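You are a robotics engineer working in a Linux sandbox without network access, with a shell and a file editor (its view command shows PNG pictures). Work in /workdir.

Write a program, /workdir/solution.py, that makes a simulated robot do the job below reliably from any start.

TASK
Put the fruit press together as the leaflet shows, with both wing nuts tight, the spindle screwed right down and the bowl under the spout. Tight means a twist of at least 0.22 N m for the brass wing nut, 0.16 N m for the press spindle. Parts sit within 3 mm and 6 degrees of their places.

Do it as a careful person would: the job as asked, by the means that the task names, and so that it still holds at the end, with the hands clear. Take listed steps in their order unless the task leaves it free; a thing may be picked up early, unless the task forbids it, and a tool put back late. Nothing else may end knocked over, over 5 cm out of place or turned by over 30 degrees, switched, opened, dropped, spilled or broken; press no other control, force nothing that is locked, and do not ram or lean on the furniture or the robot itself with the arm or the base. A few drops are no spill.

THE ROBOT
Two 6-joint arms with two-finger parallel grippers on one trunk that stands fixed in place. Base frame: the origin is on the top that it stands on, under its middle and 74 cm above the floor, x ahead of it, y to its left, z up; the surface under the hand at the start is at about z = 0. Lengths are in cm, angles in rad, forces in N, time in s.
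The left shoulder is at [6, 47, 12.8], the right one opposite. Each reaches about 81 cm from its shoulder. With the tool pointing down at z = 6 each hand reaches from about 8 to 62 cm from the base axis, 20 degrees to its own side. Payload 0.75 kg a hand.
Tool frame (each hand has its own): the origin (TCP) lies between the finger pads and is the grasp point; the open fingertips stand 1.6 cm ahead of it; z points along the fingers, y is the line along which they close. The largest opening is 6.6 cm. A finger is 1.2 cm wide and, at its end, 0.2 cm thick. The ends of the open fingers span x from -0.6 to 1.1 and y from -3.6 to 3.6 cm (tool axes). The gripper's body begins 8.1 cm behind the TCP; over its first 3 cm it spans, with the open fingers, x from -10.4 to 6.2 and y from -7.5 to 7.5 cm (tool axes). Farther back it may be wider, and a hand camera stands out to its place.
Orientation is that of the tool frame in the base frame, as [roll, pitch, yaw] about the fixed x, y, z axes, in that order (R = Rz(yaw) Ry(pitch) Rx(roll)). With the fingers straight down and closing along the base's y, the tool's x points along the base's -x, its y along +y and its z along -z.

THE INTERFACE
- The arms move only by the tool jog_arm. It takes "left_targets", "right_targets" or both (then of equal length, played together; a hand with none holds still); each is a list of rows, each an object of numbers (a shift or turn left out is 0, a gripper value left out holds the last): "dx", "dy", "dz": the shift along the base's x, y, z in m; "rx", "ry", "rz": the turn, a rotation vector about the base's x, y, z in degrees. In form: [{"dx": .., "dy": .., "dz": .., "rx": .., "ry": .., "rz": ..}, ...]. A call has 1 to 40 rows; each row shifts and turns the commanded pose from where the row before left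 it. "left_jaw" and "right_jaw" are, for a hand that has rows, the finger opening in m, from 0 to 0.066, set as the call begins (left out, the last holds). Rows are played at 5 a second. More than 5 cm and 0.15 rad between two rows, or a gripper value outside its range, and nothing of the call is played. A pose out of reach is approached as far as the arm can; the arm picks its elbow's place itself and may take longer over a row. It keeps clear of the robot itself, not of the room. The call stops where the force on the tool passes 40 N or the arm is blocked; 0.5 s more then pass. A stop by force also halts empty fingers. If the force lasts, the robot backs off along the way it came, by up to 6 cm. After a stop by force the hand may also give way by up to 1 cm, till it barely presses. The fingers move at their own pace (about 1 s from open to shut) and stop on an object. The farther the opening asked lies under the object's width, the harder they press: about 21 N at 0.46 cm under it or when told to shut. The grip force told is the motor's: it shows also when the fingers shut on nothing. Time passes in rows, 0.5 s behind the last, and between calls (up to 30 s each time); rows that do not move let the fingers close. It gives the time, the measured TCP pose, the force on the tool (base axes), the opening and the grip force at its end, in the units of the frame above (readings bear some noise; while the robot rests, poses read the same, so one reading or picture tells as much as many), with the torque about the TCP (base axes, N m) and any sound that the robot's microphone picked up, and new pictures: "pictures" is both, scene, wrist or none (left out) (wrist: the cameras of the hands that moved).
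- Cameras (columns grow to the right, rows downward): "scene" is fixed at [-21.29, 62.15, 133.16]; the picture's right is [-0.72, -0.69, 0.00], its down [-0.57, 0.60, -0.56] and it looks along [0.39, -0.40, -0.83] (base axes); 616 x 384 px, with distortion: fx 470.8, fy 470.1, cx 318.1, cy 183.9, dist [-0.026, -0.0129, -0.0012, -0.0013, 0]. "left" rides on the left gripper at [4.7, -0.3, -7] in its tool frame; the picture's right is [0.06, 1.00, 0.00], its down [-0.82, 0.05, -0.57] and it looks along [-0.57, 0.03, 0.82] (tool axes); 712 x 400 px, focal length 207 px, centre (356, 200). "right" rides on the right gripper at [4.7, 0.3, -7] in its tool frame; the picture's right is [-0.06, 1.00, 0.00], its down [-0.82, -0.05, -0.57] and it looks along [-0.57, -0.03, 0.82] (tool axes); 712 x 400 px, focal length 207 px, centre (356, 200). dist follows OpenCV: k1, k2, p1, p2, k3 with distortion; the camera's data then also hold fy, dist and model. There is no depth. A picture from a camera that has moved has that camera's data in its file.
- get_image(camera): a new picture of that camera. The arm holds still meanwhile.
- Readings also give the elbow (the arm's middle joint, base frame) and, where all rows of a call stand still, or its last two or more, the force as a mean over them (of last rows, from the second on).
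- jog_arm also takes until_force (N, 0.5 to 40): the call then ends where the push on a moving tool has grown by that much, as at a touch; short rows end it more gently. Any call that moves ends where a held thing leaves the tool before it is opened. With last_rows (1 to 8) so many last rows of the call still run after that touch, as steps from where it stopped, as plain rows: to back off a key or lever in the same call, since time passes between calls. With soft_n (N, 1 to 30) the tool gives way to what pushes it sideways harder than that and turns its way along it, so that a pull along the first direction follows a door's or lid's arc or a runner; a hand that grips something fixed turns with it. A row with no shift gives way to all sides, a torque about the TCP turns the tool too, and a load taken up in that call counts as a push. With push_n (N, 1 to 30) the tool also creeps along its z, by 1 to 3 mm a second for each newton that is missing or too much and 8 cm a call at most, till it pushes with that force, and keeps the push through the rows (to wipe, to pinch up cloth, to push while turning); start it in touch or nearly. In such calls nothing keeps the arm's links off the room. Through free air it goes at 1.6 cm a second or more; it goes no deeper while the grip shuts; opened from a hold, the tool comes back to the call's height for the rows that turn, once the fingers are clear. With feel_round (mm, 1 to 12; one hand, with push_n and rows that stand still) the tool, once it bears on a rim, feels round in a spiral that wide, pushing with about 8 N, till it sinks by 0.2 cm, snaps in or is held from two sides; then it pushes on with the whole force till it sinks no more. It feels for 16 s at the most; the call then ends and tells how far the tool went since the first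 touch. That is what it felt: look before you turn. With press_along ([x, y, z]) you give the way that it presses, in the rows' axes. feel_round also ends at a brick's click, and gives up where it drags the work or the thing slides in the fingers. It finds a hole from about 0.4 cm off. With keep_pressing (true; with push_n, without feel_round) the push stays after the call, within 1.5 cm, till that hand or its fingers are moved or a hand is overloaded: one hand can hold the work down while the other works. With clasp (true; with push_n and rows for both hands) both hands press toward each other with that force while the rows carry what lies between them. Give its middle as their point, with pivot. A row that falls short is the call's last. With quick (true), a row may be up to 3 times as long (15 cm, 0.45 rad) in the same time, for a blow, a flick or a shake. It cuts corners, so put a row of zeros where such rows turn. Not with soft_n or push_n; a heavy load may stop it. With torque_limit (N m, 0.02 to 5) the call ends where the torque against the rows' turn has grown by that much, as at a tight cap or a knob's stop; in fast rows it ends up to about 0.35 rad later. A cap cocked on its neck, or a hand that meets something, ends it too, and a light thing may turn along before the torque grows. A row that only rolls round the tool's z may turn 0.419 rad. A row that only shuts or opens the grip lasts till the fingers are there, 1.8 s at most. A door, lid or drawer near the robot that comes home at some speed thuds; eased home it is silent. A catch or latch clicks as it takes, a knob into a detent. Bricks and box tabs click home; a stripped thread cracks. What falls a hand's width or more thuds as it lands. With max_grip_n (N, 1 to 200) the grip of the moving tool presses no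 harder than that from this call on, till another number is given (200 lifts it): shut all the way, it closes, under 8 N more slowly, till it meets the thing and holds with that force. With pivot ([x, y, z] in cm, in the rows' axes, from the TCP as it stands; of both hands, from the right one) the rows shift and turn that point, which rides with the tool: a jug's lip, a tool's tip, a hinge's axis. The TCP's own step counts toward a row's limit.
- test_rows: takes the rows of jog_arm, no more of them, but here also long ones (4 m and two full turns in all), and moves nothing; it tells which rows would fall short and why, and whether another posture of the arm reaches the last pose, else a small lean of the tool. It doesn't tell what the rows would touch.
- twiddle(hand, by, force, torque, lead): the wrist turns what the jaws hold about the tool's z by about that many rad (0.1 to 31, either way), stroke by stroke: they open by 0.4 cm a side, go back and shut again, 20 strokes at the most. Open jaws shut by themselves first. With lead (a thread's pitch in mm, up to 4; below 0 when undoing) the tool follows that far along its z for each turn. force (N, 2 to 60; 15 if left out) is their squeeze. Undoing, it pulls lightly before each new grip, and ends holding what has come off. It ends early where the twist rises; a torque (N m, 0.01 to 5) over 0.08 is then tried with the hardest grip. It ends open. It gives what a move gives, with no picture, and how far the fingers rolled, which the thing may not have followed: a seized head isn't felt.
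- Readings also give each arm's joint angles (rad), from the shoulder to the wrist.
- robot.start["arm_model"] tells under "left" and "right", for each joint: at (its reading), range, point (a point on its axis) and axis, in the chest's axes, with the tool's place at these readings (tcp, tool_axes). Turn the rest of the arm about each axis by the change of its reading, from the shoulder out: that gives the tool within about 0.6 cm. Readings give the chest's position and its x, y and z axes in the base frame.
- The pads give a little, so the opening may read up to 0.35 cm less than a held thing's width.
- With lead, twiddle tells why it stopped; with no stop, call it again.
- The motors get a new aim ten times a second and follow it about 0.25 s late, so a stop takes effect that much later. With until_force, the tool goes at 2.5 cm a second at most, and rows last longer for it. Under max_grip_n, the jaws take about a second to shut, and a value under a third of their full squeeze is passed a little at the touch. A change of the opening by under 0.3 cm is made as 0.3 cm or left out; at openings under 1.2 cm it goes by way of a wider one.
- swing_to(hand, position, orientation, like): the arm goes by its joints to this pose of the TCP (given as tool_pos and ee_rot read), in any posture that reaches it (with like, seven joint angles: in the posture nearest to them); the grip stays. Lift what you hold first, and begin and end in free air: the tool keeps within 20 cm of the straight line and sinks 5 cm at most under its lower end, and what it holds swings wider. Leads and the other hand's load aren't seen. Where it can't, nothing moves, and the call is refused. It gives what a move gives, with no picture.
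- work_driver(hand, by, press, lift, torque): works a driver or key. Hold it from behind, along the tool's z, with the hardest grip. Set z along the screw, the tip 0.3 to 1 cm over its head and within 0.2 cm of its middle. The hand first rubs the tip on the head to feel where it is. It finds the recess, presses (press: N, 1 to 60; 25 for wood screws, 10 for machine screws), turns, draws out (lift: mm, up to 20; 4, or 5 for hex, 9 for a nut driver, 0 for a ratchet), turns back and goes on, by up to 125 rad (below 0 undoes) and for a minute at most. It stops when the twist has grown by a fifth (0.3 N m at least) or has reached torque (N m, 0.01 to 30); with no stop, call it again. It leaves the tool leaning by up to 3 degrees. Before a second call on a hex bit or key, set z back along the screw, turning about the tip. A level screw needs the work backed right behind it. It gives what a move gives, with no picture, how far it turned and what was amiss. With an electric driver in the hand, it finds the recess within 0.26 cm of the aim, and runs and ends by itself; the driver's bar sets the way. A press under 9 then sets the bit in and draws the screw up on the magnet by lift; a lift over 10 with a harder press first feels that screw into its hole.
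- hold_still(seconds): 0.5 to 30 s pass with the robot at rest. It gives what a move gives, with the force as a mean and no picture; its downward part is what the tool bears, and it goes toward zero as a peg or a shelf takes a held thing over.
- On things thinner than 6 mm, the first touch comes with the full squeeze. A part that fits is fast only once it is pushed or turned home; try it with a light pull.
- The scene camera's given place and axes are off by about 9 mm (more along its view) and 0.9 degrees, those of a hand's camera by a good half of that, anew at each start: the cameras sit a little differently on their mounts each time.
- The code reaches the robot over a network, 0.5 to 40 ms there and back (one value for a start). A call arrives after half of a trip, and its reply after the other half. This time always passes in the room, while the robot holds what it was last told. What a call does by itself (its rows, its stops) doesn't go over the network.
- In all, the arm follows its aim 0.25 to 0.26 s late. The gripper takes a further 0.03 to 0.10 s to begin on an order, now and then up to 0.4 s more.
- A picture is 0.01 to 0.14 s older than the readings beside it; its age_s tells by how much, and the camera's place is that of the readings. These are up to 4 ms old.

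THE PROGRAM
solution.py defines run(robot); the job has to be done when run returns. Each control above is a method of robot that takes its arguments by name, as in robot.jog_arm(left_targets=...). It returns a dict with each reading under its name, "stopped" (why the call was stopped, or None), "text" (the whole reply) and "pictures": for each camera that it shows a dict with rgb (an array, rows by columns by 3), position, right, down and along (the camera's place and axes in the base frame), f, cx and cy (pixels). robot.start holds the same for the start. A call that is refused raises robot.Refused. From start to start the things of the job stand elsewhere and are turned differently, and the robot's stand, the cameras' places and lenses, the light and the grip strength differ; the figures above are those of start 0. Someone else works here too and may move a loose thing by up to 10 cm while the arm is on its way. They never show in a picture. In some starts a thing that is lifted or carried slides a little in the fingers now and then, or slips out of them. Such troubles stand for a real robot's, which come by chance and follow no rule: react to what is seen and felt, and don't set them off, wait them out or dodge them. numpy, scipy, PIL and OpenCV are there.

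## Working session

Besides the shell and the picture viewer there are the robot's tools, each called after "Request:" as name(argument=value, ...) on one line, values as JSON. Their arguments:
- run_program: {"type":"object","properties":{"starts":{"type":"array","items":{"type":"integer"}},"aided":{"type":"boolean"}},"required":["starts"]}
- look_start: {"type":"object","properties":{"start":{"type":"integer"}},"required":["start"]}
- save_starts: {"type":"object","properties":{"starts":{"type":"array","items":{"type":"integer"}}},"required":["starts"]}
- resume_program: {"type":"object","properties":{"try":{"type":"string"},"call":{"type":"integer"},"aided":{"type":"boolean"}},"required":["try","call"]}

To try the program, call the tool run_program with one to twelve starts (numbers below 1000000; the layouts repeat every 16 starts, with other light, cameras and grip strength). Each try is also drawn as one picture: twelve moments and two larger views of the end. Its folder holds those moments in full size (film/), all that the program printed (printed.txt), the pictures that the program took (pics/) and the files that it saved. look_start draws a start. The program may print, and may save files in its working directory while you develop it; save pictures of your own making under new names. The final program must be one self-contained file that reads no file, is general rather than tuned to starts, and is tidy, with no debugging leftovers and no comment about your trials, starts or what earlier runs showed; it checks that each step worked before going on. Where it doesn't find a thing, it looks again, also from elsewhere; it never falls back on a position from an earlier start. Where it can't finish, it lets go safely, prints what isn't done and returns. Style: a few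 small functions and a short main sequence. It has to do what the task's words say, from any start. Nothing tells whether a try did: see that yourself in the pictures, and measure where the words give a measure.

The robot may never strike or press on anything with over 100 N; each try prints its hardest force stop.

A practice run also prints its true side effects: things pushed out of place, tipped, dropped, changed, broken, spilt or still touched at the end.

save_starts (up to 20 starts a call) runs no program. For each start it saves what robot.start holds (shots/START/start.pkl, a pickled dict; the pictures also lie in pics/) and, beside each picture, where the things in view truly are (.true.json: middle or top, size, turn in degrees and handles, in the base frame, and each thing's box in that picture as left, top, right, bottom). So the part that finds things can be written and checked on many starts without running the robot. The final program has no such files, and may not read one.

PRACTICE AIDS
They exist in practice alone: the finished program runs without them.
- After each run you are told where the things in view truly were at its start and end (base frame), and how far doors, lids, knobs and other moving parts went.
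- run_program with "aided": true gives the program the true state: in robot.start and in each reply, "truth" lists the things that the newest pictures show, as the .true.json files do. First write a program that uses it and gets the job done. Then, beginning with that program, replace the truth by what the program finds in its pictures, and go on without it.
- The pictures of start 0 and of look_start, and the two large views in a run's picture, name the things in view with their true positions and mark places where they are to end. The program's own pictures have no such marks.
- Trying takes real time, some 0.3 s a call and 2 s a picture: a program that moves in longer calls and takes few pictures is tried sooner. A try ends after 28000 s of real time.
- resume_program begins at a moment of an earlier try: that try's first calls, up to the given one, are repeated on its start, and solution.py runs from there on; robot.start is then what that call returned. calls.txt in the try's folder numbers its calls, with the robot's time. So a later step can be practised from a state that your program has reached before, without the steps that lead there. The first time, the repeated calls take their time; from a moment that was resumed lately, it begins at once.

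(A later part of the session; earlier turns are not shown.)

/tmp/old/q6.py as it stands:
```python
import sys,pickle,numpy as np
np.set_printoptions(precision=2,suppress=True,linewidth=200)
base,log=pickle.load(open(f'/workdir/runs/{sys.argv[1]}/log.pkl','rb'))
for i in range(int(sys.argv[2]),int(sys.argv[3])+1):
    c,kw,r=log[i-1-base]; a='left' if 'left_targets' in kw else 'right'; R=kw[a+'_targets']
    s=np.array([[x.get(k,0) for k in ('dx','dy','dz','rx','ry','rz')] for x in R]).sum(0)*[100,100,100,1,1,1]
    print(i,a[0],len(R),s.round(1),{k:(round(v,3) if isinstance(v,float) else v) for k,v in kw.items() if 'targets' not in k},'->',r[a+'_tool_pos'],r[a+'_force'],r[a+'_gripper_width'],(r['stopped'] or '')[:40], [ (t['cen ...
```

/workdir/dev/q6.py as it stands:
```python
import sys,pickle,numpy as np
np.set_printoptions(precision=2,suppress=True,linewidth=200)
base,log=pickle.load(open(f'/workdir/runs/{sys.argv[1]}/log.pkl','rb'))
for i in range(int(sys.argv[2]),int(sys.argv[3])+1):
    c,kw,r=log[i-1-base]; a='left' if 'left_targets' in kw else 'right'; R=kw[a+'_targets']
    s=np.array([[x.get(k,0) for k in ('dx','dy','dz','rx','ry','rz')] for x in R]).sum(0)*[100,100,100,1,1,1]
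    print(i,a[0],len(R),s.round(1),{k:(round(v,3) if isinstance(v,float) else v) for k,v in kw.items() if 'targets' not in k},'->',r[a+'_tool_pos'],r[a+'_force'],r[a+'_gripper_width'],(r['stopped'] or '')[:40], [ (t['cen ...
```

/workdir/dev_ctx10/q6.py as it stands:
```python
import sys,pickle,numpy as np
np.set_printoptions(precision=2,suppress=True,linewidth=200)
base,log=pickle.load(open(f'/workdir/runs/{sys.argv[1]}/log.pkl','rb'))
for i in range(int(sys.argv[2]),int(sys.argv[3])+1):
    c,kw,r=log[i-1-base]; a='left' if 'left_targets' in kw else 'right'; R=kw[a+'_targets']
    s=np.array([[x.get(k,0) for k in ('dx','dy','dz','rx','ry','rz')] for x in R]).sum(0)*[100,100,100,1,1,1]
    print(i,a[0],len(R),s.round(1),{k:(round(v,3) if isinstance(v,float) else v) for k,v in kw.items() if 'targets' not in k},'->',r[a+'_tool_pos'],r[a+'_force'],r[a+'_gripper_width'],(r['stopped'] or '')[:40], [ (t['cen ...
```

Request:
run_program(starts=[64,65,66,67,68,69,70,72,73,74,75,76], aided=true)

```text
start 64: the program ran to its end; ended at 2590 s after 1288 calls; force stops 1, the hardest at 40 N; side effects: none; picture: runs/044_start64/film.png
truly, at the start (base frame, cm): press stave middle [31.3, 21.2, 4.6], turned -63.0 degrees; press stave middle [33.2, 17.6, 4.6], turned -63.0 degrees; press stave middle [35.0, 14.1, 4.6], turned -63.0 degrees; press stave middle [36.9, 10.5, 4.6], turned -63.0 degrees; press stave middle [37.2, 24.2, 4.6], turned -63.0 degrees; press stave middle [39.0, 20.7, 4.6], turned -63.0 degrees; press stave middle [40.9, 17.1, 4.6], turned -63.0 degrees; press stave middle [42.7, 13.6, 4.6], turned -63.0 degrees; press hoop middle [64.4, 37.8, 0.9], turned 166.0 degrees; drain grid middle [21.8, 38.9, 0.8], turned -126.0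 degrees; pressing plate middle [40.3, -36.2, 1.9], turned -7.0 degrees; packing block middle [29.8, -67.9, 1.2], turned -42.0 degrees; cross beam middle [51.3, -39.0, 1.1], turned -88.0 degrees; cider bowl middle [24.7, -40.1, 1.7], turned -91.0 degrees; brass wing nut middle [24.0, -54.7, 1.1], turned -91.0 degrees; brass wing nut middle [32.0, -55.8, 1.1], turned 142.0 degrees
truly, at the end (base frame, cm): press stave middle [34.7, -7.4, 10.4], turned -22.0 degrees; press stave middle [38.4, -16.3, 10.4], turned 67.0 degrees; press stave middle [47.3, -12.6, 10.4], turned 157.0 degrees; press stave middle [47.3, -7.5, 10.4], turned 22.0 degrees; press stave middle [38.4, -3.7, 10.4], turned 112.0 degrees; press stave middle [34.7, -12.7, 10.4], turned -158.0 degrees; press stave middle [43.6, -16.3, 10.4], turned 112.0 degrees; press stave middle [43.6, -3.8, 10.4], turned -113.0 degrees; press hoop middle [41.1, -9.9, 13.9], turned 157.0 degrees; pressing plate middle [41.1, -10.0, 9.9], turned -8.0 degrees; packing block middle [41.0, -10.0, 13.0], turned 0.0 degrees; cross beam middle [41.0, -9.9, 17.6], turned -90.0 degrees; cider bowl middle [28.4, -9.9, 3.1], turned -1.0 degrees; brass wing nut middle [41.0, -21.8, 18.9], turned -90.0 degrees; brass wing nut middle [41.0, 1.8, 19.0], turned -130.0 degrees; press spindle middle [41.0, -9.9, 17.9], turned 66.0 degrees
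done

start 65: the program ran to its end; ended at 2356 s after 1195 calls; force stops 0; side effects: none; picture: runs/044_start65/film.png
truly, at the start (base frame, cm): press stave middle [42.4, 32.4, 4.6], turned -105.0 degrees; press stave middle [41.3, 28.5, 4.6], turned -105.0 degrees; press stave middle [40.3, 24.7, 4.6], turned -105.0 degrees; press stave middle [39.3, 20.8, 4.6], turned -105.0 degrees; press stave middle [48.7, 30.7, 4.6], turned -105.0 degrees; press stave middle [47.7, 26.9, 4.6], turned -105.0 degrees; press stave middle [46.7, 23.0, 4.6], turned -105.0 degrees; press stave middle [45.7, 19.1, 4.6], turned -105.0 degrees; press hoop middle [47.1, 50.9, 0.9], turned -51.0 degrees; drain grid middle [18.1, 26.7, 0.8], turned -98.0 degrees; pressing plate middle [32.1, -23.4, 1.9], turned -95.0 degrees; packing block middle [18.3, -36.0, 1.2], turned 93.0 degrees; cross beam middle [46.8, -31.1, 1.1], turned -88.0 degrees; cider bowl middle [12.2, -13.3, 1.7], turned 104.0 degrees; brass wing nut middle [24.4, -41.3, 1.1], turned 131.0 degrees; brass wing nut middle [30.7, -56.7, 1.1], turned 124.0 degrees
truly, at the end (base frame, cm): press stave middle [33.4, -6.3, 10.4], turned -112.0 degrees; press stave middle [33.4, 6.3, 10.4], turned -67.0 degrees; press stave middle [29.8, 2.6, 10.4], turned 157.0 degrees; press stave middle [29.7, -2.6, 10.4], turned -158.0 degrees; press stave middle [42.3, -2.7, 10.4], turned -23.0 degrees; press stave middle [38.6, 6.4, 10.4], turned -113.0 degrees; press stave middle [42.2, 2.6, 10.4], turned -157.0 degrees; press stave middle [38.6, -6.3, 10.4], turned -68.0 degrees; press hoop middle [35.9, 0.0, 13.9], turned -23.0 degrees; drain grid middle [35.9, 0.1, 7.2], turned -90.0 degrees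; pressing plate middle [36.0, 0.1, 9.9], turned -77.0 degrees; packing block middle [36.0, 0.0, 13.0], turned -90.0 degrees; cross beam middle [36.0, 0.0, 17.6], turned 90.0 degrees; cider bowl middle [23.4, -0.1, 3.1], turned -151.0 degrees; brass wing nut middle [36.0, 11.8, 18.9], turned 31.0 degrees; brass wing nut middle [36.0, -11.8, 18.9], turned 111.0 degrees
done

start 66: the program ran to its end; ended at 1283 s after 643 calls; force stops 0; side effects: none; picture: runs/044_start66/film.png
truly, at the start (base frame, cm): press stave middle [36.8, 38.8, 4.6], turned -110.0 degrees; press stave middle [35.4, 35.1, 4.6], turned -110.0 degrees; press stave middle [34.1, 31.3, 4.6], turned -110.0 degrees; press stave middle [32.7, 27.5, 4.6], turned -110.0 degrees; press stave middle [43.0, 36.6, 4.6], turned -110.0 degrees; press stave middle [41.7, 32.8, 4.6], turned -110.0 degrees; press stave middle [40.3, 29.1, 4.6], turned -110.0 degrees; press stave middle [38.9, 25.3, 4.6], turned -110.0 degrees; press hoop middle [51.0, 56.9, 0.9], turned 123.0 degrees; drain grid middle [19.1, 28.5, 0.8], turned 27.0 degrees; pressing plate middle [58.0, 6.1, 1.9], turned -151.0 degrees; packing block middle [9.5, -30.6, 1.2], turned 104.0 degrees; cross beam middle [46.8, -29.1, 1.1], turned -94.0 degrees; cider bowl middle [28.6, -22.6, 1.7], turned 17.0 degrees; brass wing nut middle [16.7, -34.9, 1.1], turned -137.0 degrees; brass wing nut middle [30.5, -49.2, 1.1], turned -40.0 degrees
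truly, at the end (base frame, cm): press stave middle [38.6, 11.3, 10.4], turned -112.0 degrees; press stave middle [42.3, 7.7, 10.4], turned -157.0 degrees; press stave middle [33.4, -1.3, 10.4], turned -112.0 degrees; press stave middle [38.6, -1.3, 10.4], turned -67.0 degrees; press stave middle [33.4, 11.3, 10.4], turned -67.0 degrees; press stave middle [29.7, 7.7, 10.4], turned 158.0 degrees; press stave middle [42.3, 2.4, 10.4], turned 158.0 degrees; press stave middle [29.7, 2.4, 10.4], turned -158.0 degrees; press hoop middle [36.0, 5.1, 13.9], turned 113.0 degrees; pressing plate middle [36.0, 5.0, 9.9], turned -122.0 degrees; packing block middle [36.0, 5.0, 13.0], turned 0.0 degrees; cross beam middle [35.9, 4.9, 17.6], turned -90.0 degrees; cider bowl middle [28.6, -22.6, 1.7], turned 17.0 degrees; brass wing nut middle [16.7, -34.9, 1.1], turned -137.0 degrees; brass wing nut middle [50.5, -0.3, 0.9], turned 108.0 degrees; press spindle middle [41.0, -50.2, 1.1], turned 92.0 degrees
FAIL 644 nut Mishap('the nut could not be put in its place')

start 67: the program ran to its end; ended at 2296 s after 1194 calls; force stops 1, the hardest at 40 N; side effects: none; picture: runs/044_start67/film.png
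truly, at the start (base frame, cm): press stave middle [42.9, 42.6, 4.6], turned -99.0 degrees; press stave middle [42.3, 38.6, 4.6], turned -99.0 degrees; press stave middle [41.7, 34.7, 4.6], turned -99.0 degrees; press stave middle [41.0, 30.7, 4.6], turned -99.0 degrees; press stave middle [49.5, 41.5, 4.6], turned -99.0 degrees; press stave middle [48.8, 37.5, 4.6], turned -99.0 degrees; press stave middle [48.2, 33.6, 4.6], turned -99.0 degrees; press stave middle [47.5, 29.7, 4.6], turned -99.0 degrees; press hoop middle [58.6, 59.9, 0.9], turned 134.0 degrees; drain grid middle [22.7, 41.4, 0.8], turned 126.0 degrees; pressing plate middle [39.8, -13.4, 1.9], turned 19.0 degrees; packing block middle [21.5, -20.4, 1.2], turned 4.0 degrees; cross beam middle [51.7, -25.7, 1.1], turned -90.0 degrees; cider bowl middle [23.4, -11.4, 1.7], turned -138.0 degrees; brass wing nut middle [31.6, -32.4, 1.1], turned -25.0 degrees; brass wing nut middle [18.7, -34.2, 1.1], turned 20.0 degrees
truly, at the end (base frame, cm): press stave middle [34.7, 12.6, 10.4], turned 158.0 degrees; press stave middle [38.3, 3.7, 10.4], turned -113.0 degrees; press stave middle [43.5, 3.7, 10.4], turned -67.0 degrees; press stave middle [47.3, 7.4, 10.4], turned 158.0 degrees; press stave middle [43.6, 16.3, 10.4], turned -112.0 degrees; press stave middle [38.3, 16.3, 10.4], turned -67.0 degrees; press stave middle [47.2, 12.6, 10.4], turned -158.0 degrees; press stave middle [34.7, 7.3, 10.4], turned 22.0 degrees; press hoop middle [41.0, 9.9, 13.9], turned 157.0 degrees; drain grid middle [41.0, 9.9, 7.2], turned -90.0 degrees; pressing plate middle [40.9, 10.0, 9.9], turned 22.0 degrees; packing block middle [41.0, 10.1, 13.0], turned 90.0 degrees; cross beam middle [41.0, 10.1,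 17.6], turned -90.0 degrees; cider bowl middle [28.3, 10.0, 3.1], turned -66.0 degrees; brass wing nut middle [41.0, -1.8, 19.0], turned 31.0 degrees; brass wing nut middle [41.0, 21.8, 18.9], turned 16.0 degrees
done

start 68: the program ran to its end; ended at 2487 s after 1237 calls; force stops 0; side effects: none; picture: runs/044_start68/film.png
truly, at the start (base frame, cm): press stave middle [45.9, 31.1, 4.6], turned -83.0 degrees; press stave middle [46.4, 27.1, 4.6], turned -83.0 degrees; press stave middle [46.9, 23.2, 4.6], turned -83.0 degrees; press stave middle [47.3, 19.2, 4.6], turned -83.0 degrees; press stave middle [52.5, 31.9, 4.6], turned -83.0 degrees; press stave middle [52.9, 27.9, 4.6], turned -83.0 degrees; press stave middle [53.4, 23.9, 4.6], turned -83.0 degrees; press stave middle [53.9, 20.0, 4.6], turned -83.0 degrees; press hoop middle [51.1, 47.8, 0.9], turned -171.0 degrees; drain grid middle [30.2, 25.6, 0.8], turned -137.0 degrees; pressing plate middle [35.8, -27.1, 1.9], turned 166.0 degrees; packing block middle [16.7, -13.3, 1.2], turned 50.0 degrees; cross beam middle [50.8, -33.4, 1.1], turned -94.0 degrees; cider bowl middle [19.8, -29.4, 1.7], turned 9.0 degrees; brass wing nut middle [29.6, -39.6, 1.1], turned -76.0 degrees; brass wing nut middle [34.2, -41.4, 1.1], turned 91.0 degrees
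truly, at the end (base frame, cm): press stave middle [34.7, 2.5, 10.4], turned 157.0 degrees; press stave middle [38.4, 6.3, 10.4], turned -68.0 degrees; press stave middle [38.5, -6.3, 10.4], turned -113.0 degrees; press stave middle [47.2, -2.7, 10.4], turned 157.0 degrees; press stave middle [43.6, -6.3, 10.4], turned -68.0 degrees; press stave middle [34.7, -2.7, 10.4], turned -157.0 degrees; press stave middle [47.3, 2.6, 10.4], turned -158.0 degrees; press stave middle [43.6, 6.3, 10.4], turned -112.0 degrees; press hoop middle [40.9, 0.1, 13.9], turned 112.0 degrees; drain grid middle [41.1, 0.1, 7.2], turned 90.0 degrees; pressing plate middle [41.0, 0.0, 9.9], turned 169.0 degrees; packing block middle [41.0, 0.1, 13.0], turned 0.0 degrees; cross beam middle [41.0, 0.0, 17.6], turned -90.0 degrees; cider bowl middle [28.3, 0.1, 3.1], turned -94.0 degrees; brass wing nut middle [41.0, -11.8, 19.0], turned -20.0 degrees; brass wing nut middle [41.0, 11.8, 18.9], turned 62.0 degrees
done

start 69: the program ran to its end; ended at 2469 s after 1280 calls; force stops 0; side effects: none; picture: runs/044_start69/film.png
truly, at the start (base frame, cm): press stave middle [36.2, 33.6, 4.6], turned -74.0 degrees; press stave middle [37.3, 29.7, 4.6], turned -74.0 degrees; press stave middle [38.4, 25.9, 4.6], turned -74.0 degrees; press stave middle [39.5, 22.0, 4.6], turned -74.0 degrees; press stave middle [42.5, 35.4, 4.6], turned -74.0 degrees; press stave middle [43.6, 31.5, 4.6], turned -74.0 degrees; press stave middle [44.7, 27.7, 4.6], turned -74.0 degrees; press stave middle [45.8, 23.9, 4.6], turned -74.0 degrees; press hoop middle [63.0, 48.1, 0.9], turned 108.0 degrees; drain grid middle [37.9, 51.2, 0.8], turned 55.0 degrees; pressing plate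 middle [36.0, -28.5, 1.9], turned -137.0 degrees; packing block middle [16.4, -17.6, 1.2], turned -66.0 degrees; cross beam middle [49.6, -36.7, 1.1], turned 81.0 degrees; cider bowl middle [7.5, -21.4, 1.7], turned 150.0 degrees; brass wing nut middle [20.8, -32.1, 1.1], turned -69.0 degrees; brass wing nut middle [24.2, -54.0, 1.1], turned 11.0 degrees
truly, at the end (base frame, cm): press stave middle [38.4, -6.4, 10.4], turned -113.0 degrees; press stave middle [38.3, 6.3, 10.4], turned -67.0 degrees; press stave middle [34.7, -2.7, 10.4], turned -157.0 degrees; press stave middle [47.2, 2.6, 10.4], turned -157.0 degrees; press stave middle [43.6, -6.3, 10.4], turned -68.0 degrees; press stave middle [34.7, 2.7, 10.4], turned 157.0 degrees; press stave middle [47.2, -2.7, 10.4], turned 157.0 degrees; press stave middle [43.6, 6.3, 10.4], turned -112.0 degrees; press hoop middle [40.9, 0.1, 13.9], turned 22.0 degrees; drain grid middle [40.9, 0.0, 7.2], turned -90.0 degrees; pressing plate middle [40.9, 0.2, 9.9], turned -18.0 degrees; packing block middle [41.0, 0.0, 13.0], turned -90.0 degrees; cross beam middle [41.0, 0.1, 17.6], turned 90.0 degrees; cider bowl middle [28.2, 0.0, 3.1], turned 6.0 degrees; brass wing nut middle [41.0, -11.8, 19.0], turned 162.0 degrees; brass wing nut middle [41.0, 11.8, 18.9], turned 63.0 degrees
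done

start 70: the program ran to its end; ended at 2235 s after 1111 calls; force stops 0; side effects: none; picture: runs/044_start70/film.png
truly, at the start (base frame, cm): press stave middle [42.3, 43.7, 4.6], turned -95.0 degrees; press stave middle [41.9, 39.7, 4.6], turned -95.0 degrees; press stave middle [41.5, 35.7, 4.6], turned -95.0 degrees; press stave middle [41.2, 31.7, 4.6], turned -95.0 degrees; press stave middle [48.8, 43.1, 4.6], turned -95.0 degrees; press stave middle [48.5, 39.1, 4.6], turned -95.0 degrees; press stave middle [48.1, 35.1, 4.6], turned -95.0 degrees; press stave middle [47.8, 31.2, 4.6], turned -95.0 degrees; press hoop middle [32.9, 60.2, 0.9], turned -87.0 degrees; drain grid middle [23.8, 42.9, 0.8], turned -28.0 degrees; pressing plate middle [40.9, -13.0, 1.9], turned -176.0 degrees; packing block middle [25.3, -23.6, 1.2], turned 125.0 degrees; cross beam middle [51.0, -22.0, 1.1], turned -90.0 degrees; cider bowl middle [22.8, -6.1, 1.7], turned 46.0 degrees; brass wing nut middle [28.3, -16.0, 1.1], turned 19.0 degrees; brass wing nut middle [25.3, -34.4, 1.1], turned 40.0 degrees
truly, at the end (base frame, cm): press stave middle [34.7, 7.5, 10.4], turned -157.0 degrees; press stave middle [47.3, 12.6, 10.4], turned -158.0 degrees; press stave middle [38.4, 3.7, 10.4], turned -113.0 degrees; press stave middle [34.7, 12.6, 10.4], turned 158.0 degrees; press stave middle [47.3, 7.5, 10.4], turned 157.0 degrees; press stave middle [43.5, 3.7, 10.4], turned 112.0 degrees; press stave middle [43.7, 16.3, 10.4], turned -112.0 degrees; press stave middle [38.5, 16.3, 10.4], turned -67.0 degrees; press hoop middle [41.0, 10.0, 13.9], turned -68.0 degrees; drain grid middle [41.0, 10.0, 7.2], turned -90.0 degrees; pressing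 plate middle [41.1, 10.1, 9.9], turned -178.0 degrees; packing block middle [41.0, 9.9, 13.0], turned -180.0 degrees; cross beam middle [41.0, 10.1, 17.6], turned -90.0 degrees; cider bowl middle [28.3, 10.0, 3.1], turned 167.0 degrees; brass wing nut middle [41.0, -1.8, 19.0], turned 35.0 degrees; brass wing nut middle [41.0, 21.8, 18.9], turned -32.0 degrees
done

start 72: the program ran to its end; ended at 2626 s after 1358 calls; force stops 0; side effects: none; picture: runs/044_start72/film.png
truly, at the start (base frame, cm): press stave middle [37.8, 20.9, 4.6], turned -87.0 degrees; press stave middle [38.0, 16.9, 4.6], turned -87.0 degrees; press stave middle [38.2, 12.9, 4.6], turned -87.0 degrees; press stave middle [38.4, 8.9, 4.6], turned -87.0 degrees; press stave middle [44.4, 21.2, 4.6], turned -87.0 degrees; press stave middle [44.6, 17.2, 4.6], turned -87.0 degrees; press stave middle [44.8, 13.2, 4.6], turned -87.0 degrees; press stave middle [45.0, 9.2, 4.6], turned -87.0 degrees; press hoop middle [55.0, 36.4, 0.9], turned -22.0 degrees; drain grid middle [19.3, 26.4, 0.8], turned -139.0 degrees; pressing plate middle [16.8, -27.7, 1.9], turned 45.0 degrees; packing block middle [32.2, -69.8, 1.2], turned 92.0 degrees; cross beam middle [50.7, -39.5, 1.1], turned -85.0 degrees; cider bowl middle [28.6, -44.0, 1.7], turned 179.0 degrees; brass wing nut middle [34.7, -53.6, 1.1], turned -133.0 degrees; brass wing nut middle [51.9, -67.4, 1.1], turned 87.0 degrees
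truly, at the end (base frame, cm): press stave middle [34.7, -7.4, 10.4], turned 157.0 degrees; press stave middle [38.4, -16.3, 10.4], turned 67.0 degrees; press stave middle [38.4, -3.8, 10.4], turned 113.0 degrees; press stave middle [47.3, -7.5, 10.4], turned 22.0 degrees; press stave middle [47.3, -12.6, 10.4], turned 157.0 degrees; press stave middle [34.7, -12.6, 10.4], turned -158.0 degrees; press stave middle [43.6, -3.7, 10.4], turned -113.0 degrees; press hoop middle [41.0, -10.1, 13.9], turned -23.0 degrees; drain grid middle [41.0, -10.0, 7.2], turned -90.0 degrees; pressing plate middle [41.0, -10.0, 9.9], turned 42.0 degrees; packing block middle [41.0, -10.0, 13.0], turned 90.0 degrees; cross beam middle [41.0, -10.0, 17.6], turned -90.0 degrees; cider bowl middle [28.4, -10.0, 3.1], turned -134.0 degrees; brass wing nut middle [41.0, 1.8, 19.0], turned -130.0 degrees; press spindle middle [41.0, -10.0, 17.9], turned 60.0 degrees; screw holder middle [41.5, -56.5, 1.5], turned -90.0 degrees
done

start 73: the program ran to its end; ended at 2451 s after 1233 calls; force stops 0; side effects: none; picture: runs/044_start73/film.png
truly, at the start (base frame, cm): press stave middle [37.8, 31.2, 4.6], turned -88.0 degrees; press stave middle [37.9, 27.2, 4.6], turned -88.0 degrees; press stave middle [38.0, 23.2, 4.6], turned -88.0 degrees; press stave middle [38.1, 19.2, 4.6], turned -88.0 degrees; press stave middle [44.4, 31.4, 4.6], turned -88.0 degrees; press stave middle [44.5, 27.4, 4.6], turned -88.0 degrees; press stave middle [44.6, 23.4, 4.6], turned -88.0 degrees; press stave middle [44.7, 19.4, 4.6], turned -88.0 degrees; press hoop middle [56.1, 48.7, 0.9], turned 38.0 degrees; drain grid middle [18.7, 35.1, 0.8], turned -127.0 degrees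; pressing plate middle [39.5, -24.7, 1.9], turned -68.0 degrees; packing block middle [19.6, -33.2, 1.2], turned -90.0 degrees; cross beam middle [51.7, -31.7, 1.1], turned -94.0 degrees; cider bowl middle [22.2, -19.9, 1.7], turned -90.0 degrees; brass wing nut middle [43.4, -36.4, 1.1], turned 100.0 degrees; brass wing nut middle [35.3, -56.0, 1.1], turned -49.0 degrees
truly, at the end (base frame, cm): press stave middle [34.8, 2.5, 10.4], turned 157.0 degrees; press stave middle [38.4, 6.3, 10.4], turned -67.0 degrees; press stave middle [34.7, -2.6, 10.4], turned -158.0 degrees; press stave middle [38.4, -6.3, 10.4], turned -113.0 degrees; press stave middle [43.6, -6.3, 10.4], turned -68.0 degrees; press stave middle [43.6, 6.3, 10.4], turned -112.0 degrees; press stave middle [47.3, 2.6, 10.4], turned -157.0 degrees; press stave middle [47.3, -2.6, 10.4], turned -23.0 degrees; press hoop middle [41.0, 0.0, 13.9], turned 23.0 degrees; drain grid middle [41.1, 0.0, 7.2], turned 89.0 degrees; pressing plate middle [40.9, 0.1, 9.9], turned -71.0 degrees; packing block middle [41.1, 0.0, 13.0], turned -180.0 degrees; cross beam middle [41.0, 0.0, 17.6], turned -90.0 degrees; cider bowl middle [28.3, 0.0, 3.1], turned -91.0 degrees; brass wing nut middle [41.0, -11.8, 18.9], turned -157.0 degrees; brass wing nut middle [41.0, 11.8, 18.9], turned 14.0 degrees
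done

start 74: the program ran to its end; ended at 2422 s after 1246 calls; force stops 0; side effects: none; picture: runs/044_start74/film.png
truly, at the start (base frame, cm): press stave middle [33.7, 25.9, 4.6], turned -57.0 degrees; press stave middle [35.8, 22.6, 4.6], turned -57.0 degrees; press stave middle [38.0, 19.2, 4.6], turned -57.0 degrees; press stave middle [40.1, 15.8, 4.6], turned -57.0 degrees; press stave middle [39.2, 29.5, 4.6], turned -57.0 degrees; press stave middle [41.4, 26.1, 4.6], turned -57.0 degrees; press stave middle [43.5, 22.8, 4.6], turned -57.0 degrees; press stave middle [45.7, 19.4, 4.6], turned -57.0 degrees; press hoop middle [7.5, 20.1, 0.9], turned -9.0 degrees; drain grid middle [31.6, 50.0, 0.8], turned 37.0 degrees; pressing plate middle [29.1, -29.5, 1.9], turned -107.0 degrees; packing block middle [28.2, -62.2, 1.2], turned -178.0 degrees; cross beam middle [46.8, -35.7, 1.1], turned -92.0 degrees; cider bowl middle [8.0, -29.0, 1.7], turned 0.0 degrees; brass wing nut middle [19.4, -33.7, 1.1], turned 90.0 degrees; press spindle middle [29.9, -52.4, 3.6], turned -55.0 degrees
truly, at the end (base frame, cm): press stave middle [38.6, -11.3, 10.4], turned -68.0 degrees; press stave middle [29.7, -2.4, 10.4], turned 158.0 degrees; press stave middle [42.2, -7.6, 10.4], turned -23.0 degrees; press stave middle [33.4, -11.3, 10.4], turned 67.0 degrees; press stave middle [38.6, 1.3, 10.4], turned -113.0 degrees; press stave middle [29.7, -7.5, 10.4], turned -158.0 degrees; press stave middle [33.4, 1.3, 10.4], turned -68.0 degrees; press stave middle [42.2, -2.4, 10.4], turned -158.0 degrees; press hoop middle [36.0, -5.0, 13.9], turned -22.0 degrees; drain grid middle [36.0, -5.0, 7.2], turned -90.0 degrees; pressing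 plate middle [36.0, -5.0, 9.9], turned -105.0 degrees; packing block middle [36.0, -5.0, 13.0], turned 180.0 degrees; cross beam middle [36.0, -5.0, 17.6], turned -90.0 degrees; cider bowl middle [23.2, -5.0, 3.1], turned 166.0 degrees; brass wing nut middle [36.0, -16.8, 18.9], turned 14.0 degrees; brass wing nut middle [36.0, 6.8, 18.9], turned -129.0 degrees
done

start 75: the program ran to its end; ended at 2228 s after 1173 calls; force stops 0; side effects: none; picture: runs/044_start75/film.png
truly, at the start (base frame, cm): press stave middle [33.3, 35.3, 4.6], turned -87.0 degrees; press stave middle [33.5, 31.3, 4.6], turned -87.0 degrees; press stave middle [33.7, 27.3, 4.6], turned -87.0 degrees; press stave middle [33.9, 23.3, 4.6], turned -87.0 degrees; press stave middle [39.8, 35.6, 4.6], turned -87.0 degrees; press stave middle [40.0, 31.6, 4.6], turned -87.0 degrees; press stave middle [40.2, 27.6, 4.6], turned -87.0 degrees; press stave middle [40.4, 23.6, 4.6], turned -87.0 degrees; press hoop middle [42.8, 53.8, 0.9], turned -172.0 degrees; drain grid middle [8.7, 21.8, 0.8], turned -171.0 degrees; pressing plate middle [33.0, -16.1, 1.9], turned -144.0 degrees; packing block middle [39.7, -32.3, 1.2], turned -95.0 degrees; cross beam middle [46.0, -25.8, 1.1], turned -89.0 degrees; cider bowl middle [13.9, -20.7, 1.7], turned -84.0 degrees; brass wing nut middle [21.6, -28.1, 1.1], turned -15.0 degrees; brass wing nut middle [17.5, -37.5, 1.1], turned -131.0 degrees
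truly, at the end (base frame, cm): press stave middle [33.4, 11.3, 10.4], turned -67.0 degrees; press stave middle [29.7, 7.6, 10.4], turned 158.0 degrees; press stave middle [29.8, 2.4, 10.4], turned -158.0 degrees; press stave middle [42.3, 2.4, 10.4], turned 158.0 degrees; press stave middle [33.4, -1.2, 10.4], turned -112.0 degrees; press stave middle [38.6, 11.2, 10.4], turned -112.0 degrees; press stave middle [42.3, 7.6, 10.4], turned -157.0 degrees; press stave middle [38.6, -1.3, 10.4], turned -66.0 degrees; press hoop middle [35.9, 4.9, 13.9], turned -158.0 degrees; drain grid middle [36.0, 5.1, 7.2], turned -90.0 degrees; pressing plate middle [36.0, 5.1, 9.9], turned -86.0 degrees; packing block middle [35.9, 5.0, 13.0], turned 0.0 degrees; cross beam middle [36.0, 5.0, 17.6], turned -90.0 degrees; cider bowl middle [23.2, 5.0, 3.1], turned -79.0 degrees; brass wing nut middle [36.0, -6.8, 19.0], turned -2.0 degrees; brass wing nut middle [36.0, 16.8, 18.9], turned 150.0 degrees
done

start 76: the program ran to its end; ended at 2385 s after 1252 calls; force stops 0; side effects: none; picture: runs/044_start76/film.png
truly, at the start (base frame, cm): press stave middle [33.1, 32.4, 4.6], turned -86.0 degrees; press stave middle [33.4, 28.4, 4.6], turned -86.0 degrees; press stave middle [33.7, 24.4, 4.6], turned -86.0 degrees; press stave middle [33.9, 20.4, 4.6], turned -86.0 degrees; press stave middle [39.7, 32.8, 4.6], turned -86.0 degrees; press stave middle [40.0, 28.8, 4.6], turned -86.0 degrees; press stave middle [40.2, 24.8, 4.6], turned -86.0 degrees; press stave middle [40.5, 20.9, 4.6], turned -86.0 degrees; press hoop middle [57.3, 35.6, 0.9], turned -93.0 degrees; drain grid middle [34.0, 44.1, 0.8], turned 103.0 degrees; pressing plate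 middle [39.4, -27.9, 1.9], turned -86.0 degrees; packing block middle [21.3, -22.8, 1.2], turned -167.0 degrees; cross beam middle [50.4, -32.1, 1.1], turned -87.0 degrees; cider bowl middle [13.5, -27.4, 1.7], turned 105.0 degrees; brass wing nut middle [25.0, -34.3, 1.1], turned 95.0 degrees; brass wing nut middle [22.3, -44.8, 1.1], turned 25.0 degrees
truly, at the end (base frame, cm): press stave middle [38.4, -6.3, 10.4], turned 67.0 degrees; press stave middle [34.8, -2.6, 10.4], turned -158.0 degrees; press stave middle [47.3, -2.6, 10.4], turned 157.0 degrees; press stave middle [47.2, 2.6, 10.4], turned -158.0 degrees; press stave middle [38.4, 6.3, 10.4], turned -68.0 degrees; press stave middle [34.7, 2.6, 10.4], turned 157.0 degrees; press stave middle [43.6, 6.3, 10.4], turned -112.0 degrees; press stave middle [43.6, -6.3, 10.4], turned -68.0 degrees; press hoop middle [41.1, 0.1, 13.9], turned -158.0 degrees; drain grid middle [41.1, 0.1, 7.2], turned 90.0 degrees; pressing plate middle [41.0, 0.1, 9.9], turned -88.0 degrees; packing block middle [41.0, 0.0, 13.0], turned 180.0 degrees; cross beam middle [40.9, 0.1, 17.6], turned 90.0 degrees; cider bowl middle [28.3, 0.1, 3.1], turned -7.0 degrees; brass wing nut middle [41.0, -11.8, 18.9], turned -24.0 degrees; brass wing nut middle [41.0, 11.8, 18.9], turned 79.0 degrees
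done
```

```bash
cd /workdir; cd dev; N=12 python rep.py 044 | cut -c1-210
```

```text
044_start64 grl16 R8 plR8(3) blR8(2) stl8 R16w R32 l8 R0 L32 l8 R8 l0 R8 l8 R16 l8 R0 hol8 R8 beR8 nuR24 s16 R8(4) s14 spR30(2) s13 boR16
   564 hoop CENTRE [0.07 0.06] -14.91 right [-7.11 -2.95 14.47]
   666 nut MISHAP fork stuck [-11.8 0. 10. -19.1 26.3 148.2] [ -8.8 11.3 -14.7]
   761 nut !! '' stopped in row 32 (left hand): the force on the tool passed its limit at 40 N (the readings are from after the stop) []
   764 nut MISHAP fork stuck [-10.2 5.9 13.6 -18. 24.4 167. ] [ -4.8 5.4 -14.1]
   1093 spindle SLID [0.39 0.61 0.28 0.54] [ 0.6 0.4 1.2 -0.7 0.5 -9.3] 
044_start65 grL8(3) plR8(2) blR32 stL32w L16(2) l0 R0(2) L0 L8 L8 L8(2) L24 hoL8 beR8(2) nuR8(2) s14 R40(2) s16 spR19 s14 boL24(3)
   412 hoop CENTRE [-0.05 0.03] -19.57 left [-5.96 2.47 14.47]
   997 spindle MISHAP fork blocked [-1.9 2.5 20.8 -1.4 -0.9 -0. ] [-3.3 6.4 8. ]
044_start66 grL8(2) plL24 blR24 stL16w(2) L24 L16(2) L0 L8 L8 L8(2) L0 hoL8 ber8 L24(2) nuR8(4) l0 l0 l0 l0 l0 l0 l0 l0 l0 l0 l0 l0 l0
   365 hoop CENTRE [0.02 0.1 ] -19.71 left [ 2.47 5.96 14.47]
   503 nut MISHAP the nut is not where it was put T [50.5 -0.3 0.9] y108 t90 f-0.6
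   513 nut REFIT nut 1 0.1 -0.63 [-0.4 -1.9 0.6 4.9 0.6 -7.8] T [50.5 -0.3 0.9] y108 t90 f-0.6
   513 nut REFIT nut 16 0.14 -0.61 [ 9.8 -2.3 -3.1 8.1 -38.7 -0.6] T [50.5 -0.3 0.9] y108 t90 f-0.6
   513 nut RELOCATE nut [49.85 -0.17 0.92] t90 T [50.5 -0.3 0.9] y108 t90 f-0.6
   513 nut MISHAP the nut is out of reach T [50.5 -0.3 0.9] y108 t90 f-0.6
   523 nut RELOCATE nut [49.94 -0.17 0.92] t89 T [50.5 -0.3 0.9] y108 t90 f-0.6
   523 nut MISHAP the nut is out of reach T [50.5 -0.3 0.9] y108 t90 f-0.6
   533 nut RELOCATE nut [49.9 -0.16 0.92] t90 T [50.5 -0.3 0.9] y108 t90 f-0.6
   533 nut MISHAP the nut is out of reach T [50.5 -0.3 0.9] y108 t90 f-0.6
   543 nut RELOCATE nut [49.95 -0.14 0.92] t90 T [50.5 -0.3 0.9] y108 t90 f-0.6
   543 nut MISHAP the nut is out of reach T [50.5 -0.3 0.9] y108 t90 f-0.6
044_start67 grL16 plR40(3) blL32(2) stL16w L24 L0 L8(2) L8 L8 L8(2) L8 hoL8(2) ber8 L8(2) nuR24(6) s15 r0 L8 s14 spR28(3) s12 boL16
   399 hoop CENTRE [-0.18 0. ] -18.61 left [-5.96 2.47 14.47]
   411 hoop CENTRE [-0.07 -0.09] -19.33 left [-2.47 -5.96 14.47]
   993 spindle !! '' stopped in row 3 (right hand): the force on the tool passed its limit at 40 N (the readings are from after the stop) []
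   998 spindle SLID [0.28 0.48 0.17 0.35] [-0.6 0.1 -1.9 -0.1 -7.3 -0.1] 
044_start68 grL16(2) plR16 blR24(2) stL32w L16(3) l8 R24 L24 L24 L16 L8(2) L32 L8 hoL8 L8 beR32 r12 R32 nuR8(2) s14 r8 L8(2) s14 spR30 s13 boR24
   269 stave MISHAP the fingers missed the stave T [53.4 24. 4.6] y-83 t0 f0.6
   273 stave REFIT stave 1 0.67 0.55 [ 2.7 -0.3 0. 0. -0.3 -0.4] T [53.4 24. 4.6] y-83 t0 f0.6
   273 stave RELOCATE stave [53.35 24.44 4.6 ] t0 T [53.4 24. 4.6] y-83 t0 f0.6
   421 hoop MISHAP the hoop is not where it was T [59.3 47.2 0.9] y-168 t0 f0.0
   425 hoop RELOCATE hoop [59.06 47.74 0.85] t0 T [59.3 47.2 0.9] y-168 t0 f0.0
   453 hoop CENTRE [-0.1 0.16] -19.7 left [-2.47 5.96 14.47]
   466 hoop CENTRE [-0.23 0.05] -19.61 left [-5.96 2.47 14.47]
   478 hoop CENTRE [-0.23 0.15] -19.63 left [-5.96 2.47 14.47]
   490 hoop CENTRE [-0.19 0.09] -19.92 left [-5.96 2.47 14.47]
   501 hoop CENTRE [-0.19 0.13] -19.53 left [-5.96 2.47 14.47]
   515 hoop CENTRE [-0.11 0.1 ] -18.79 left [-5.96 2.47 14.47]
   530 beam MISHAP stopped in row 9 (right hand): the held thing left the tool T [ 50.9 -33.1 1.5] y-103 t90 f0.0
044_start69 grL16 plR16(3) blR16 R23(3) stL32w L16 L24 l8 R24 L8(2) L16 L8 L32(2) hoL8 L8 beR32(6) nuR8(2) s14 r8 L8 s14 spR4 s15 boR24
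   117 block MISHAP not in place
   127 block REFIT block 1 0.66 0.71 [ 0.4 0.4 -0.6 1. -1.1 -0.4] T [41.1 0.2 13. ] y-90 t0 f11.8
   127 block RELOCATE block [41.16 0.33 12.93] t1 T [41.1 0.2 13. ] y-90 t0 f11.8
   443 hoop MISHAP stopped in row 7 (left hand): the held thing left the tool T [63.4 48.9 0.9] y108 t0 f0.0
   449 hoop RELOCATE hoop [63.4 48.88 0.85] t0 T [63.4 48.9 0.9] y108 t0 f0.0
   478 hoop CENTRE [-0.09 0.11] -18.99 left [-2.47 5.96 14.54]
044_start70 grL8 plR40(2) blL48 stL16w(2) L32 L0 L8 L8 L8 L8 L8 hoL8 ber8 r0 L24 nuR24 s15 r8 L8 s15 spR48(2) s12 boL24
   216 stave SLID [0.39 0.6 0.6 0.52] [ 0.1 0. 6.1 -0.3 -0.3 -0.4] hang -4.3 t2
   357 hoop CENTRE [-0.16 -0.07] -19.99 left [-5.96 -2.47 14.47]
   370 hoop CENTRE [-0.04 -0.02] -19.97 left [-5.96 -2.47 14.47]
   381 beam MISHAP stopped in row 10 (right hand): the held thing left the tool T [ 50.6 -22.1 1.1] y-90 t0 f0.0
   387 beam RELOCATE beam [ 51.18 -21.87 1.11] t0 T [ 50.6 -22.1 1.1] y-90 t0 f0.0
044_start72 grl8 l8 R8(2) plR8 R8 R8(2) blR8 stl8w R16w(2) R48 l8 R0 l8 R8(2) L32 l8 R8 l8 R8 l8 R8 hol8 R8 beR8(5) nuR24 s16 R8(2) s14 spR6 s13 boR24(2)
   31 grid MISHAP stopped in row 6 (left hand): the held thing left the tool T [20.8 23. 0.8] y-135 t0 f0.0
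   40 grid RELOCATE grid [20.4 22.93 0.78] t0 T [20.8 23. 0.8] y-135 t0 f0.0
   100 plate MISHAP the plate is not where it was T [ 19.1 -32.2 1.9] y45 t0 f0.0
   104 plate RELOCATE plate [ 18.63 -32.21 1.9 ] t0 T [ 19.1 -32.2 1.9] y45 t0 f0.0
   118 plate MISHAP stopped in row 7 (right hand): the held thing left the tool T [ 19. -32.2 1.9] y42 t0 f0.0
   124 plate RELOCATE plate [ 18.61 -32.19 1.9 ] t0 T [ 19. -32.2 1.9] y42 t0 f0.0
   336 stave SLID [0.43 0.67 0.66 0.6 ] [-0.3 -0. 9.2 0.1 3.1 -0. ] hang -4.8 t0
   602 hoop CENTRE [ 0.06 -0.11] -19.83 right [ 2.47 -5.96 14.47]
044_start73 grL16 plR16 blR16(2) stL32w L16 l16 R24 L24(2) L16(2) L32(7) L8 L8 hoL8 beR24 nuR8 s15 r8 L0(3) s19 spR29 s16 boR24
   402 stave MISHAP not in place
   411 stave REFIT stave 1 0.67 0.53 [-1.2 -5. -5.5 -2.4 1.1 -0.7] T [34.7 2.5 10.4] y158 t0 f6.4
   411 stave RELOCATE stave [34.01 2.86 10.35] t0 T [34.7 2.5 10.4] y158 t0 f6.4
   434 hoop CENTRE [-0.04 0.05] -19.06 left [-2.47 5.96 14.47]
044_start74 grL16(2) plR8(2) blR8 stL16 L24 L8 L40w(8) L24(3) L16 L40 l16w R8 l24 R8(2) hoL16 beR8(8) nuR0 s14 r16 L16 s14 spR16(2) s13 boR24(4)
   327 stave SLID [0.43 0.62 0.6 0.56] [-0.6 -0. 8.5 0.2 2. -0.3] hang -4.9 t0
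   354 stave MISHAP no free way T [40. 15.9 7.3] y-59 t0 f3.3
   485 hoop CENTRE [0.04 0.05] -17.38 left [ 2.47 5.96 14.47]
044_start75 grL8 plR16(2) blR24(3) stL16w L24 L16 L0 L8(9) L8(2) L8(3) L8(2) hoL8 ber0 L16 nuR8(4) s14 r8 L8 s15 spR9 s12 boR16
   459 hoop CENTRE [-0.05 -0.08] -19.5 left [-2.47 -5.96 14.54]
044_start76 grL16(2) plR16 blR24 R24(2) stL24(2) L16(2) L32w l8 R24 L8(2) L8 L16(2) L32 L32 l8w R8 hoL8 L8 beR24 nuR8(2) s14 r8 L8(2) s14 spR21 s15 boR16
   92 block MISHAP the block is not where it was T [ 19.4 -16.3 1.2] y-166 t0 f0.0
   96 block RELOCATE block [ 19.27 -16.55 1.21] t0 T [ 19.4 -16.3 1.2] y-166 t0 f0.0
   378 stave MISHAP no free way T [33.1 32.4 7.8] y-86 t1 f3.8
   397 stave MISHAP no free way T [22.2 30.3 7.1] y-179 t0 f3.1
   467 hoop MISHAP the fingers missed the hoop T [57.3 35.6 0.9] y-93 t0 f0.0
   471 hoop RELOCATE hoop [57.84 34.9 0.85] t0 T [57.3 35.6 0.9] y-93 t0 f0.0
   498 hoop CENTRE [0.11 0.16] -18.61 left [ 2.47 5.96 14.47]
   512 hoop CENTRE [0.06 0.11] -18.84 left [ 2.47 5.96 14.47]
```

```bash
cd /workdir/dev; awk -F'[][]' '$2>=452 && $2<=504' /workdir/runs/044_start66/notes.txt | cut -c1-190; python q6.py 044_start66 490 503 nut | cut -c1-200
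```

```text
[455] hover [-0.6  0.7  1.2  0.4 -0.2  0.6] T [  0.  -11.7  21. ] y16 t0 f19.9
[456] lower -0.15 [ 0.6  1.9  4.7  0.8 -0.5  0.2] [0.4 2.4 5. ] T [  0.1 -11.6  20.4] y15 t1 f19.3
[459] caught 0.51 [-2.8 -5.4 -2.7]
[461] held [0.61 0.58 0.58 0.52] [-0.1 -0.  -0.  -0.   0.  -0. ] hang -1.0 t1
[466] hover [ 1.1 -0.1  0.7 -0.2  0.2 -0.1] T [  0.2 -11.8  20.9] y15 t1 f19.8
[467] lower -0.15 [ 1.7  0.8  4.3  0.6 -0.5 -0. ] [3.6 4.1 6.8] T [  0.2 -11.7  20.4] y15 t0 f19.3
[470] caught 0.0 [-2.5 -3.7 -0.7]
[471] caught -0.01 [-3.2 -4.3 -0.7]
[472] caught 0.17 [-3.6 -4.7 -2.1]
[473] caught 0.36 [-3.5 -5.9 -3.4]
[475] held [0.58 0.57 0.57 0.5 ] [-0.   0.   0.  -0.   0.  -0.1] hang -1.1 t2
[477] hover [ 0.3 -0.2 -1.  -0.2  0.2  0.2] T [  0.  -11.8  20.8] y15 t1 f19.7
[478] lower -0.15 [ 0.2 -0.4  0.7  0.3 -0.2  0.2] [4.2 4.5 2.1] T [ -0.1 -11.8  20. ] y15 t0 f18.9
[481] caught 0.84 [-3.5 -4.3 -3.1]
[483] held [0.6  0.59 0.59 0.53] [-0.2  0.1 -0.2  0.   0.1 -0.3] hang -1.1 t1
[488] hover [ 0.5 -0.2 -1.6 -0.4  0.3 -0.3] T [  0.2 -11.7  20.6] y15 t1 f19.5
[489] lower -0.15 [ 1.1  0.9  4.8  0.8 -0.4 -0.2] [2.8 3.6 8. ] T [  0.3 -11.7  20.4] y15 t0 f19.3
[492] caught -0.0 [-1.6 -4.1  0.7]
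[493] caught 0.04 [-3.1 -4.5 -1.9]
[494] caught 0.16 [-3.7 -4.6 -3.7]
[495] caught 0.06 [-2.5 -4.9 -3.1]
[496] caught 0.01 [-3.6 -6.3 -2.9]
[497] caught -0.04 [-4.1 -5.8 -2.3]
[498] caught -0.04 [-2.7 -2.7 -1. ]
[499] caught -0.05 [-4.3 -4.9 -0.7]
[501] !! '' None ['heard: thud']
[503] press 0.49 [-0.4 -0.7  1.8 -0.1 -0.6 -0.2]
[503] measure nut 0.1 [  0.75 -11.38  19.11] -169.13 2.98 T [14.5 -5.3  0.9] y108 t90 f-0.6
[503] MISHAP the nut is not where it was put T [50.5 -0.3  0.9] y108 t90 f-0.6
[503] travel right [0.4, 3.1] 23
[504] travel left [3.1] 18
490 r 3 [ 0.  -0.  -0.4  0.   0.  -0.1] {} -> [36.07, -6.16, 21.41] [2.6, 2.1, 9.2] 1.7  [([16.7, -34.9, 1.1], 0), ([36.3, -6.7, 20.4], 1)]
491 r 8 [ 0.2  0.2 -0.2  0.1  0.2 -6. ] {} -> [36.13, -6.2, 21.4] [-0.8, -3.9, 7.0] 1.7  [([16.7, -34.9, 1.1], 0), ([36.3, -6.7, 20.4], 1)]
492 r 3 [ 0.   0.   0.6 -0.1 -0.1  0.6] {} -> [36.12, -6.18, 21.39] [-1.6, -4.1, 0.7] 1.7  [([16.7, -34.9, 1.1], 0), ([36.3, -6.7, 20.4], 0)]
493 r 3 [ 0.   0.   0.4 -0.2  0.   0. ] {} -> [36.0, -6.21, 21.42] [-3.1, -4.5, -1.9] 1.7  [([16.7, -34.9, 1.1], 0), ([36.2, -6.7, 20.4], 1)]
494 r 3 [ 0.   0.1  0.1 -0.5  0.3  0. ] {} -> [36.04, -6.07, 21.54] [-3.7, -4.6, -3.7] 1.7  [([16.7, -34.9, 1.1], 0), ([36.2, -6.5, 20.5], 1)]
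495 r 3 [ 0.1  0.1  0.  -0.6  0.4  0. ] {} -> [36.11, -5.97, 21.43] [-2.5, -4.9, -3.1] 1.7  [([16.7, -34.9, 1.1], 0), ([36.3, -6.4, 20.4], 2)]
496 r 3 [ 0.1  0.1 -0.2 -0.7  0.5  0. ] {} -> [36.2, -5.85, 21.37] [-3.6, -6.3, -2.9] 1.7  [([16.7, -34.9, 1.1], 0), ([36.3, -6.3, 20.3], 3)]
497 r 3 [ 0.1  0.1 -0.2 -0.7  0.5  0.2] {} -> [36.29, -5.72, 21.31] [-4.1, -5.8, -2.3] 1.7  [([16.7, -34.9, 1.1], 0), ([36.4, -6.2, 20.3], 4)]
498 r 3 [ 0.1  0.1 -0.  -0.6  0.4  0.1] {} -> [36.37, -5.6, 21.3] [-2.7, -2.7, -1.0] 1.7  [([16.7, -34.9, 1.1], 0), ([36.5, -6.1, 20.3], 4)]
499 r 3 [ 0.1  0.1 -0.1 -0.7  0.4  0. ] {} -> [36.39, -5.57, 21.28] [-4.3, -4.9, -0.7] 1.7  [([16.7, -34.9, 1.1], 0), ([36.5, -6.1, 20.3], 5)]
500 r 9 [-0.2 -0.2 -1.8  0.3  0.2 -0.7] {} -> [36.6, -5.54, 20.87] [4.7, 3.8, 14.2] 1.7  [([16.7, -34.9, 1.1], 0), ([36.9, -6.0, 20.1], 25)]
501 r 5 [0 0 0 0 0 0] {'right_jaw': 0.034} -> [36.42, -5.7, 19.67] [0.8, 0.0, 0.3] 3.41  [([16.7, -34.9, 1.1], 0), ([50.5, -0.3, 0.9], 90)]
502 r 7 [-0.3  0.2  1.9 -1.   0.4  0.7] {} -> [36.04, -5.69, 21.17] [-3.9, -6.0, -2.6] 3.41  [([16.7, -34.9, 1.1], 0), ([50.5, -0.3, 0.9], 90)]
503 r 1 [0 0 0 0 0 0] {'pictures': 'wrist'} -> [36.03, -5.68, 21.17] [-4.1, -4.8, -2.5] 3.41  [([16.7, -34.9, 1.1], 0), ([50.5, -0.3, 0.9], 90)]
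```

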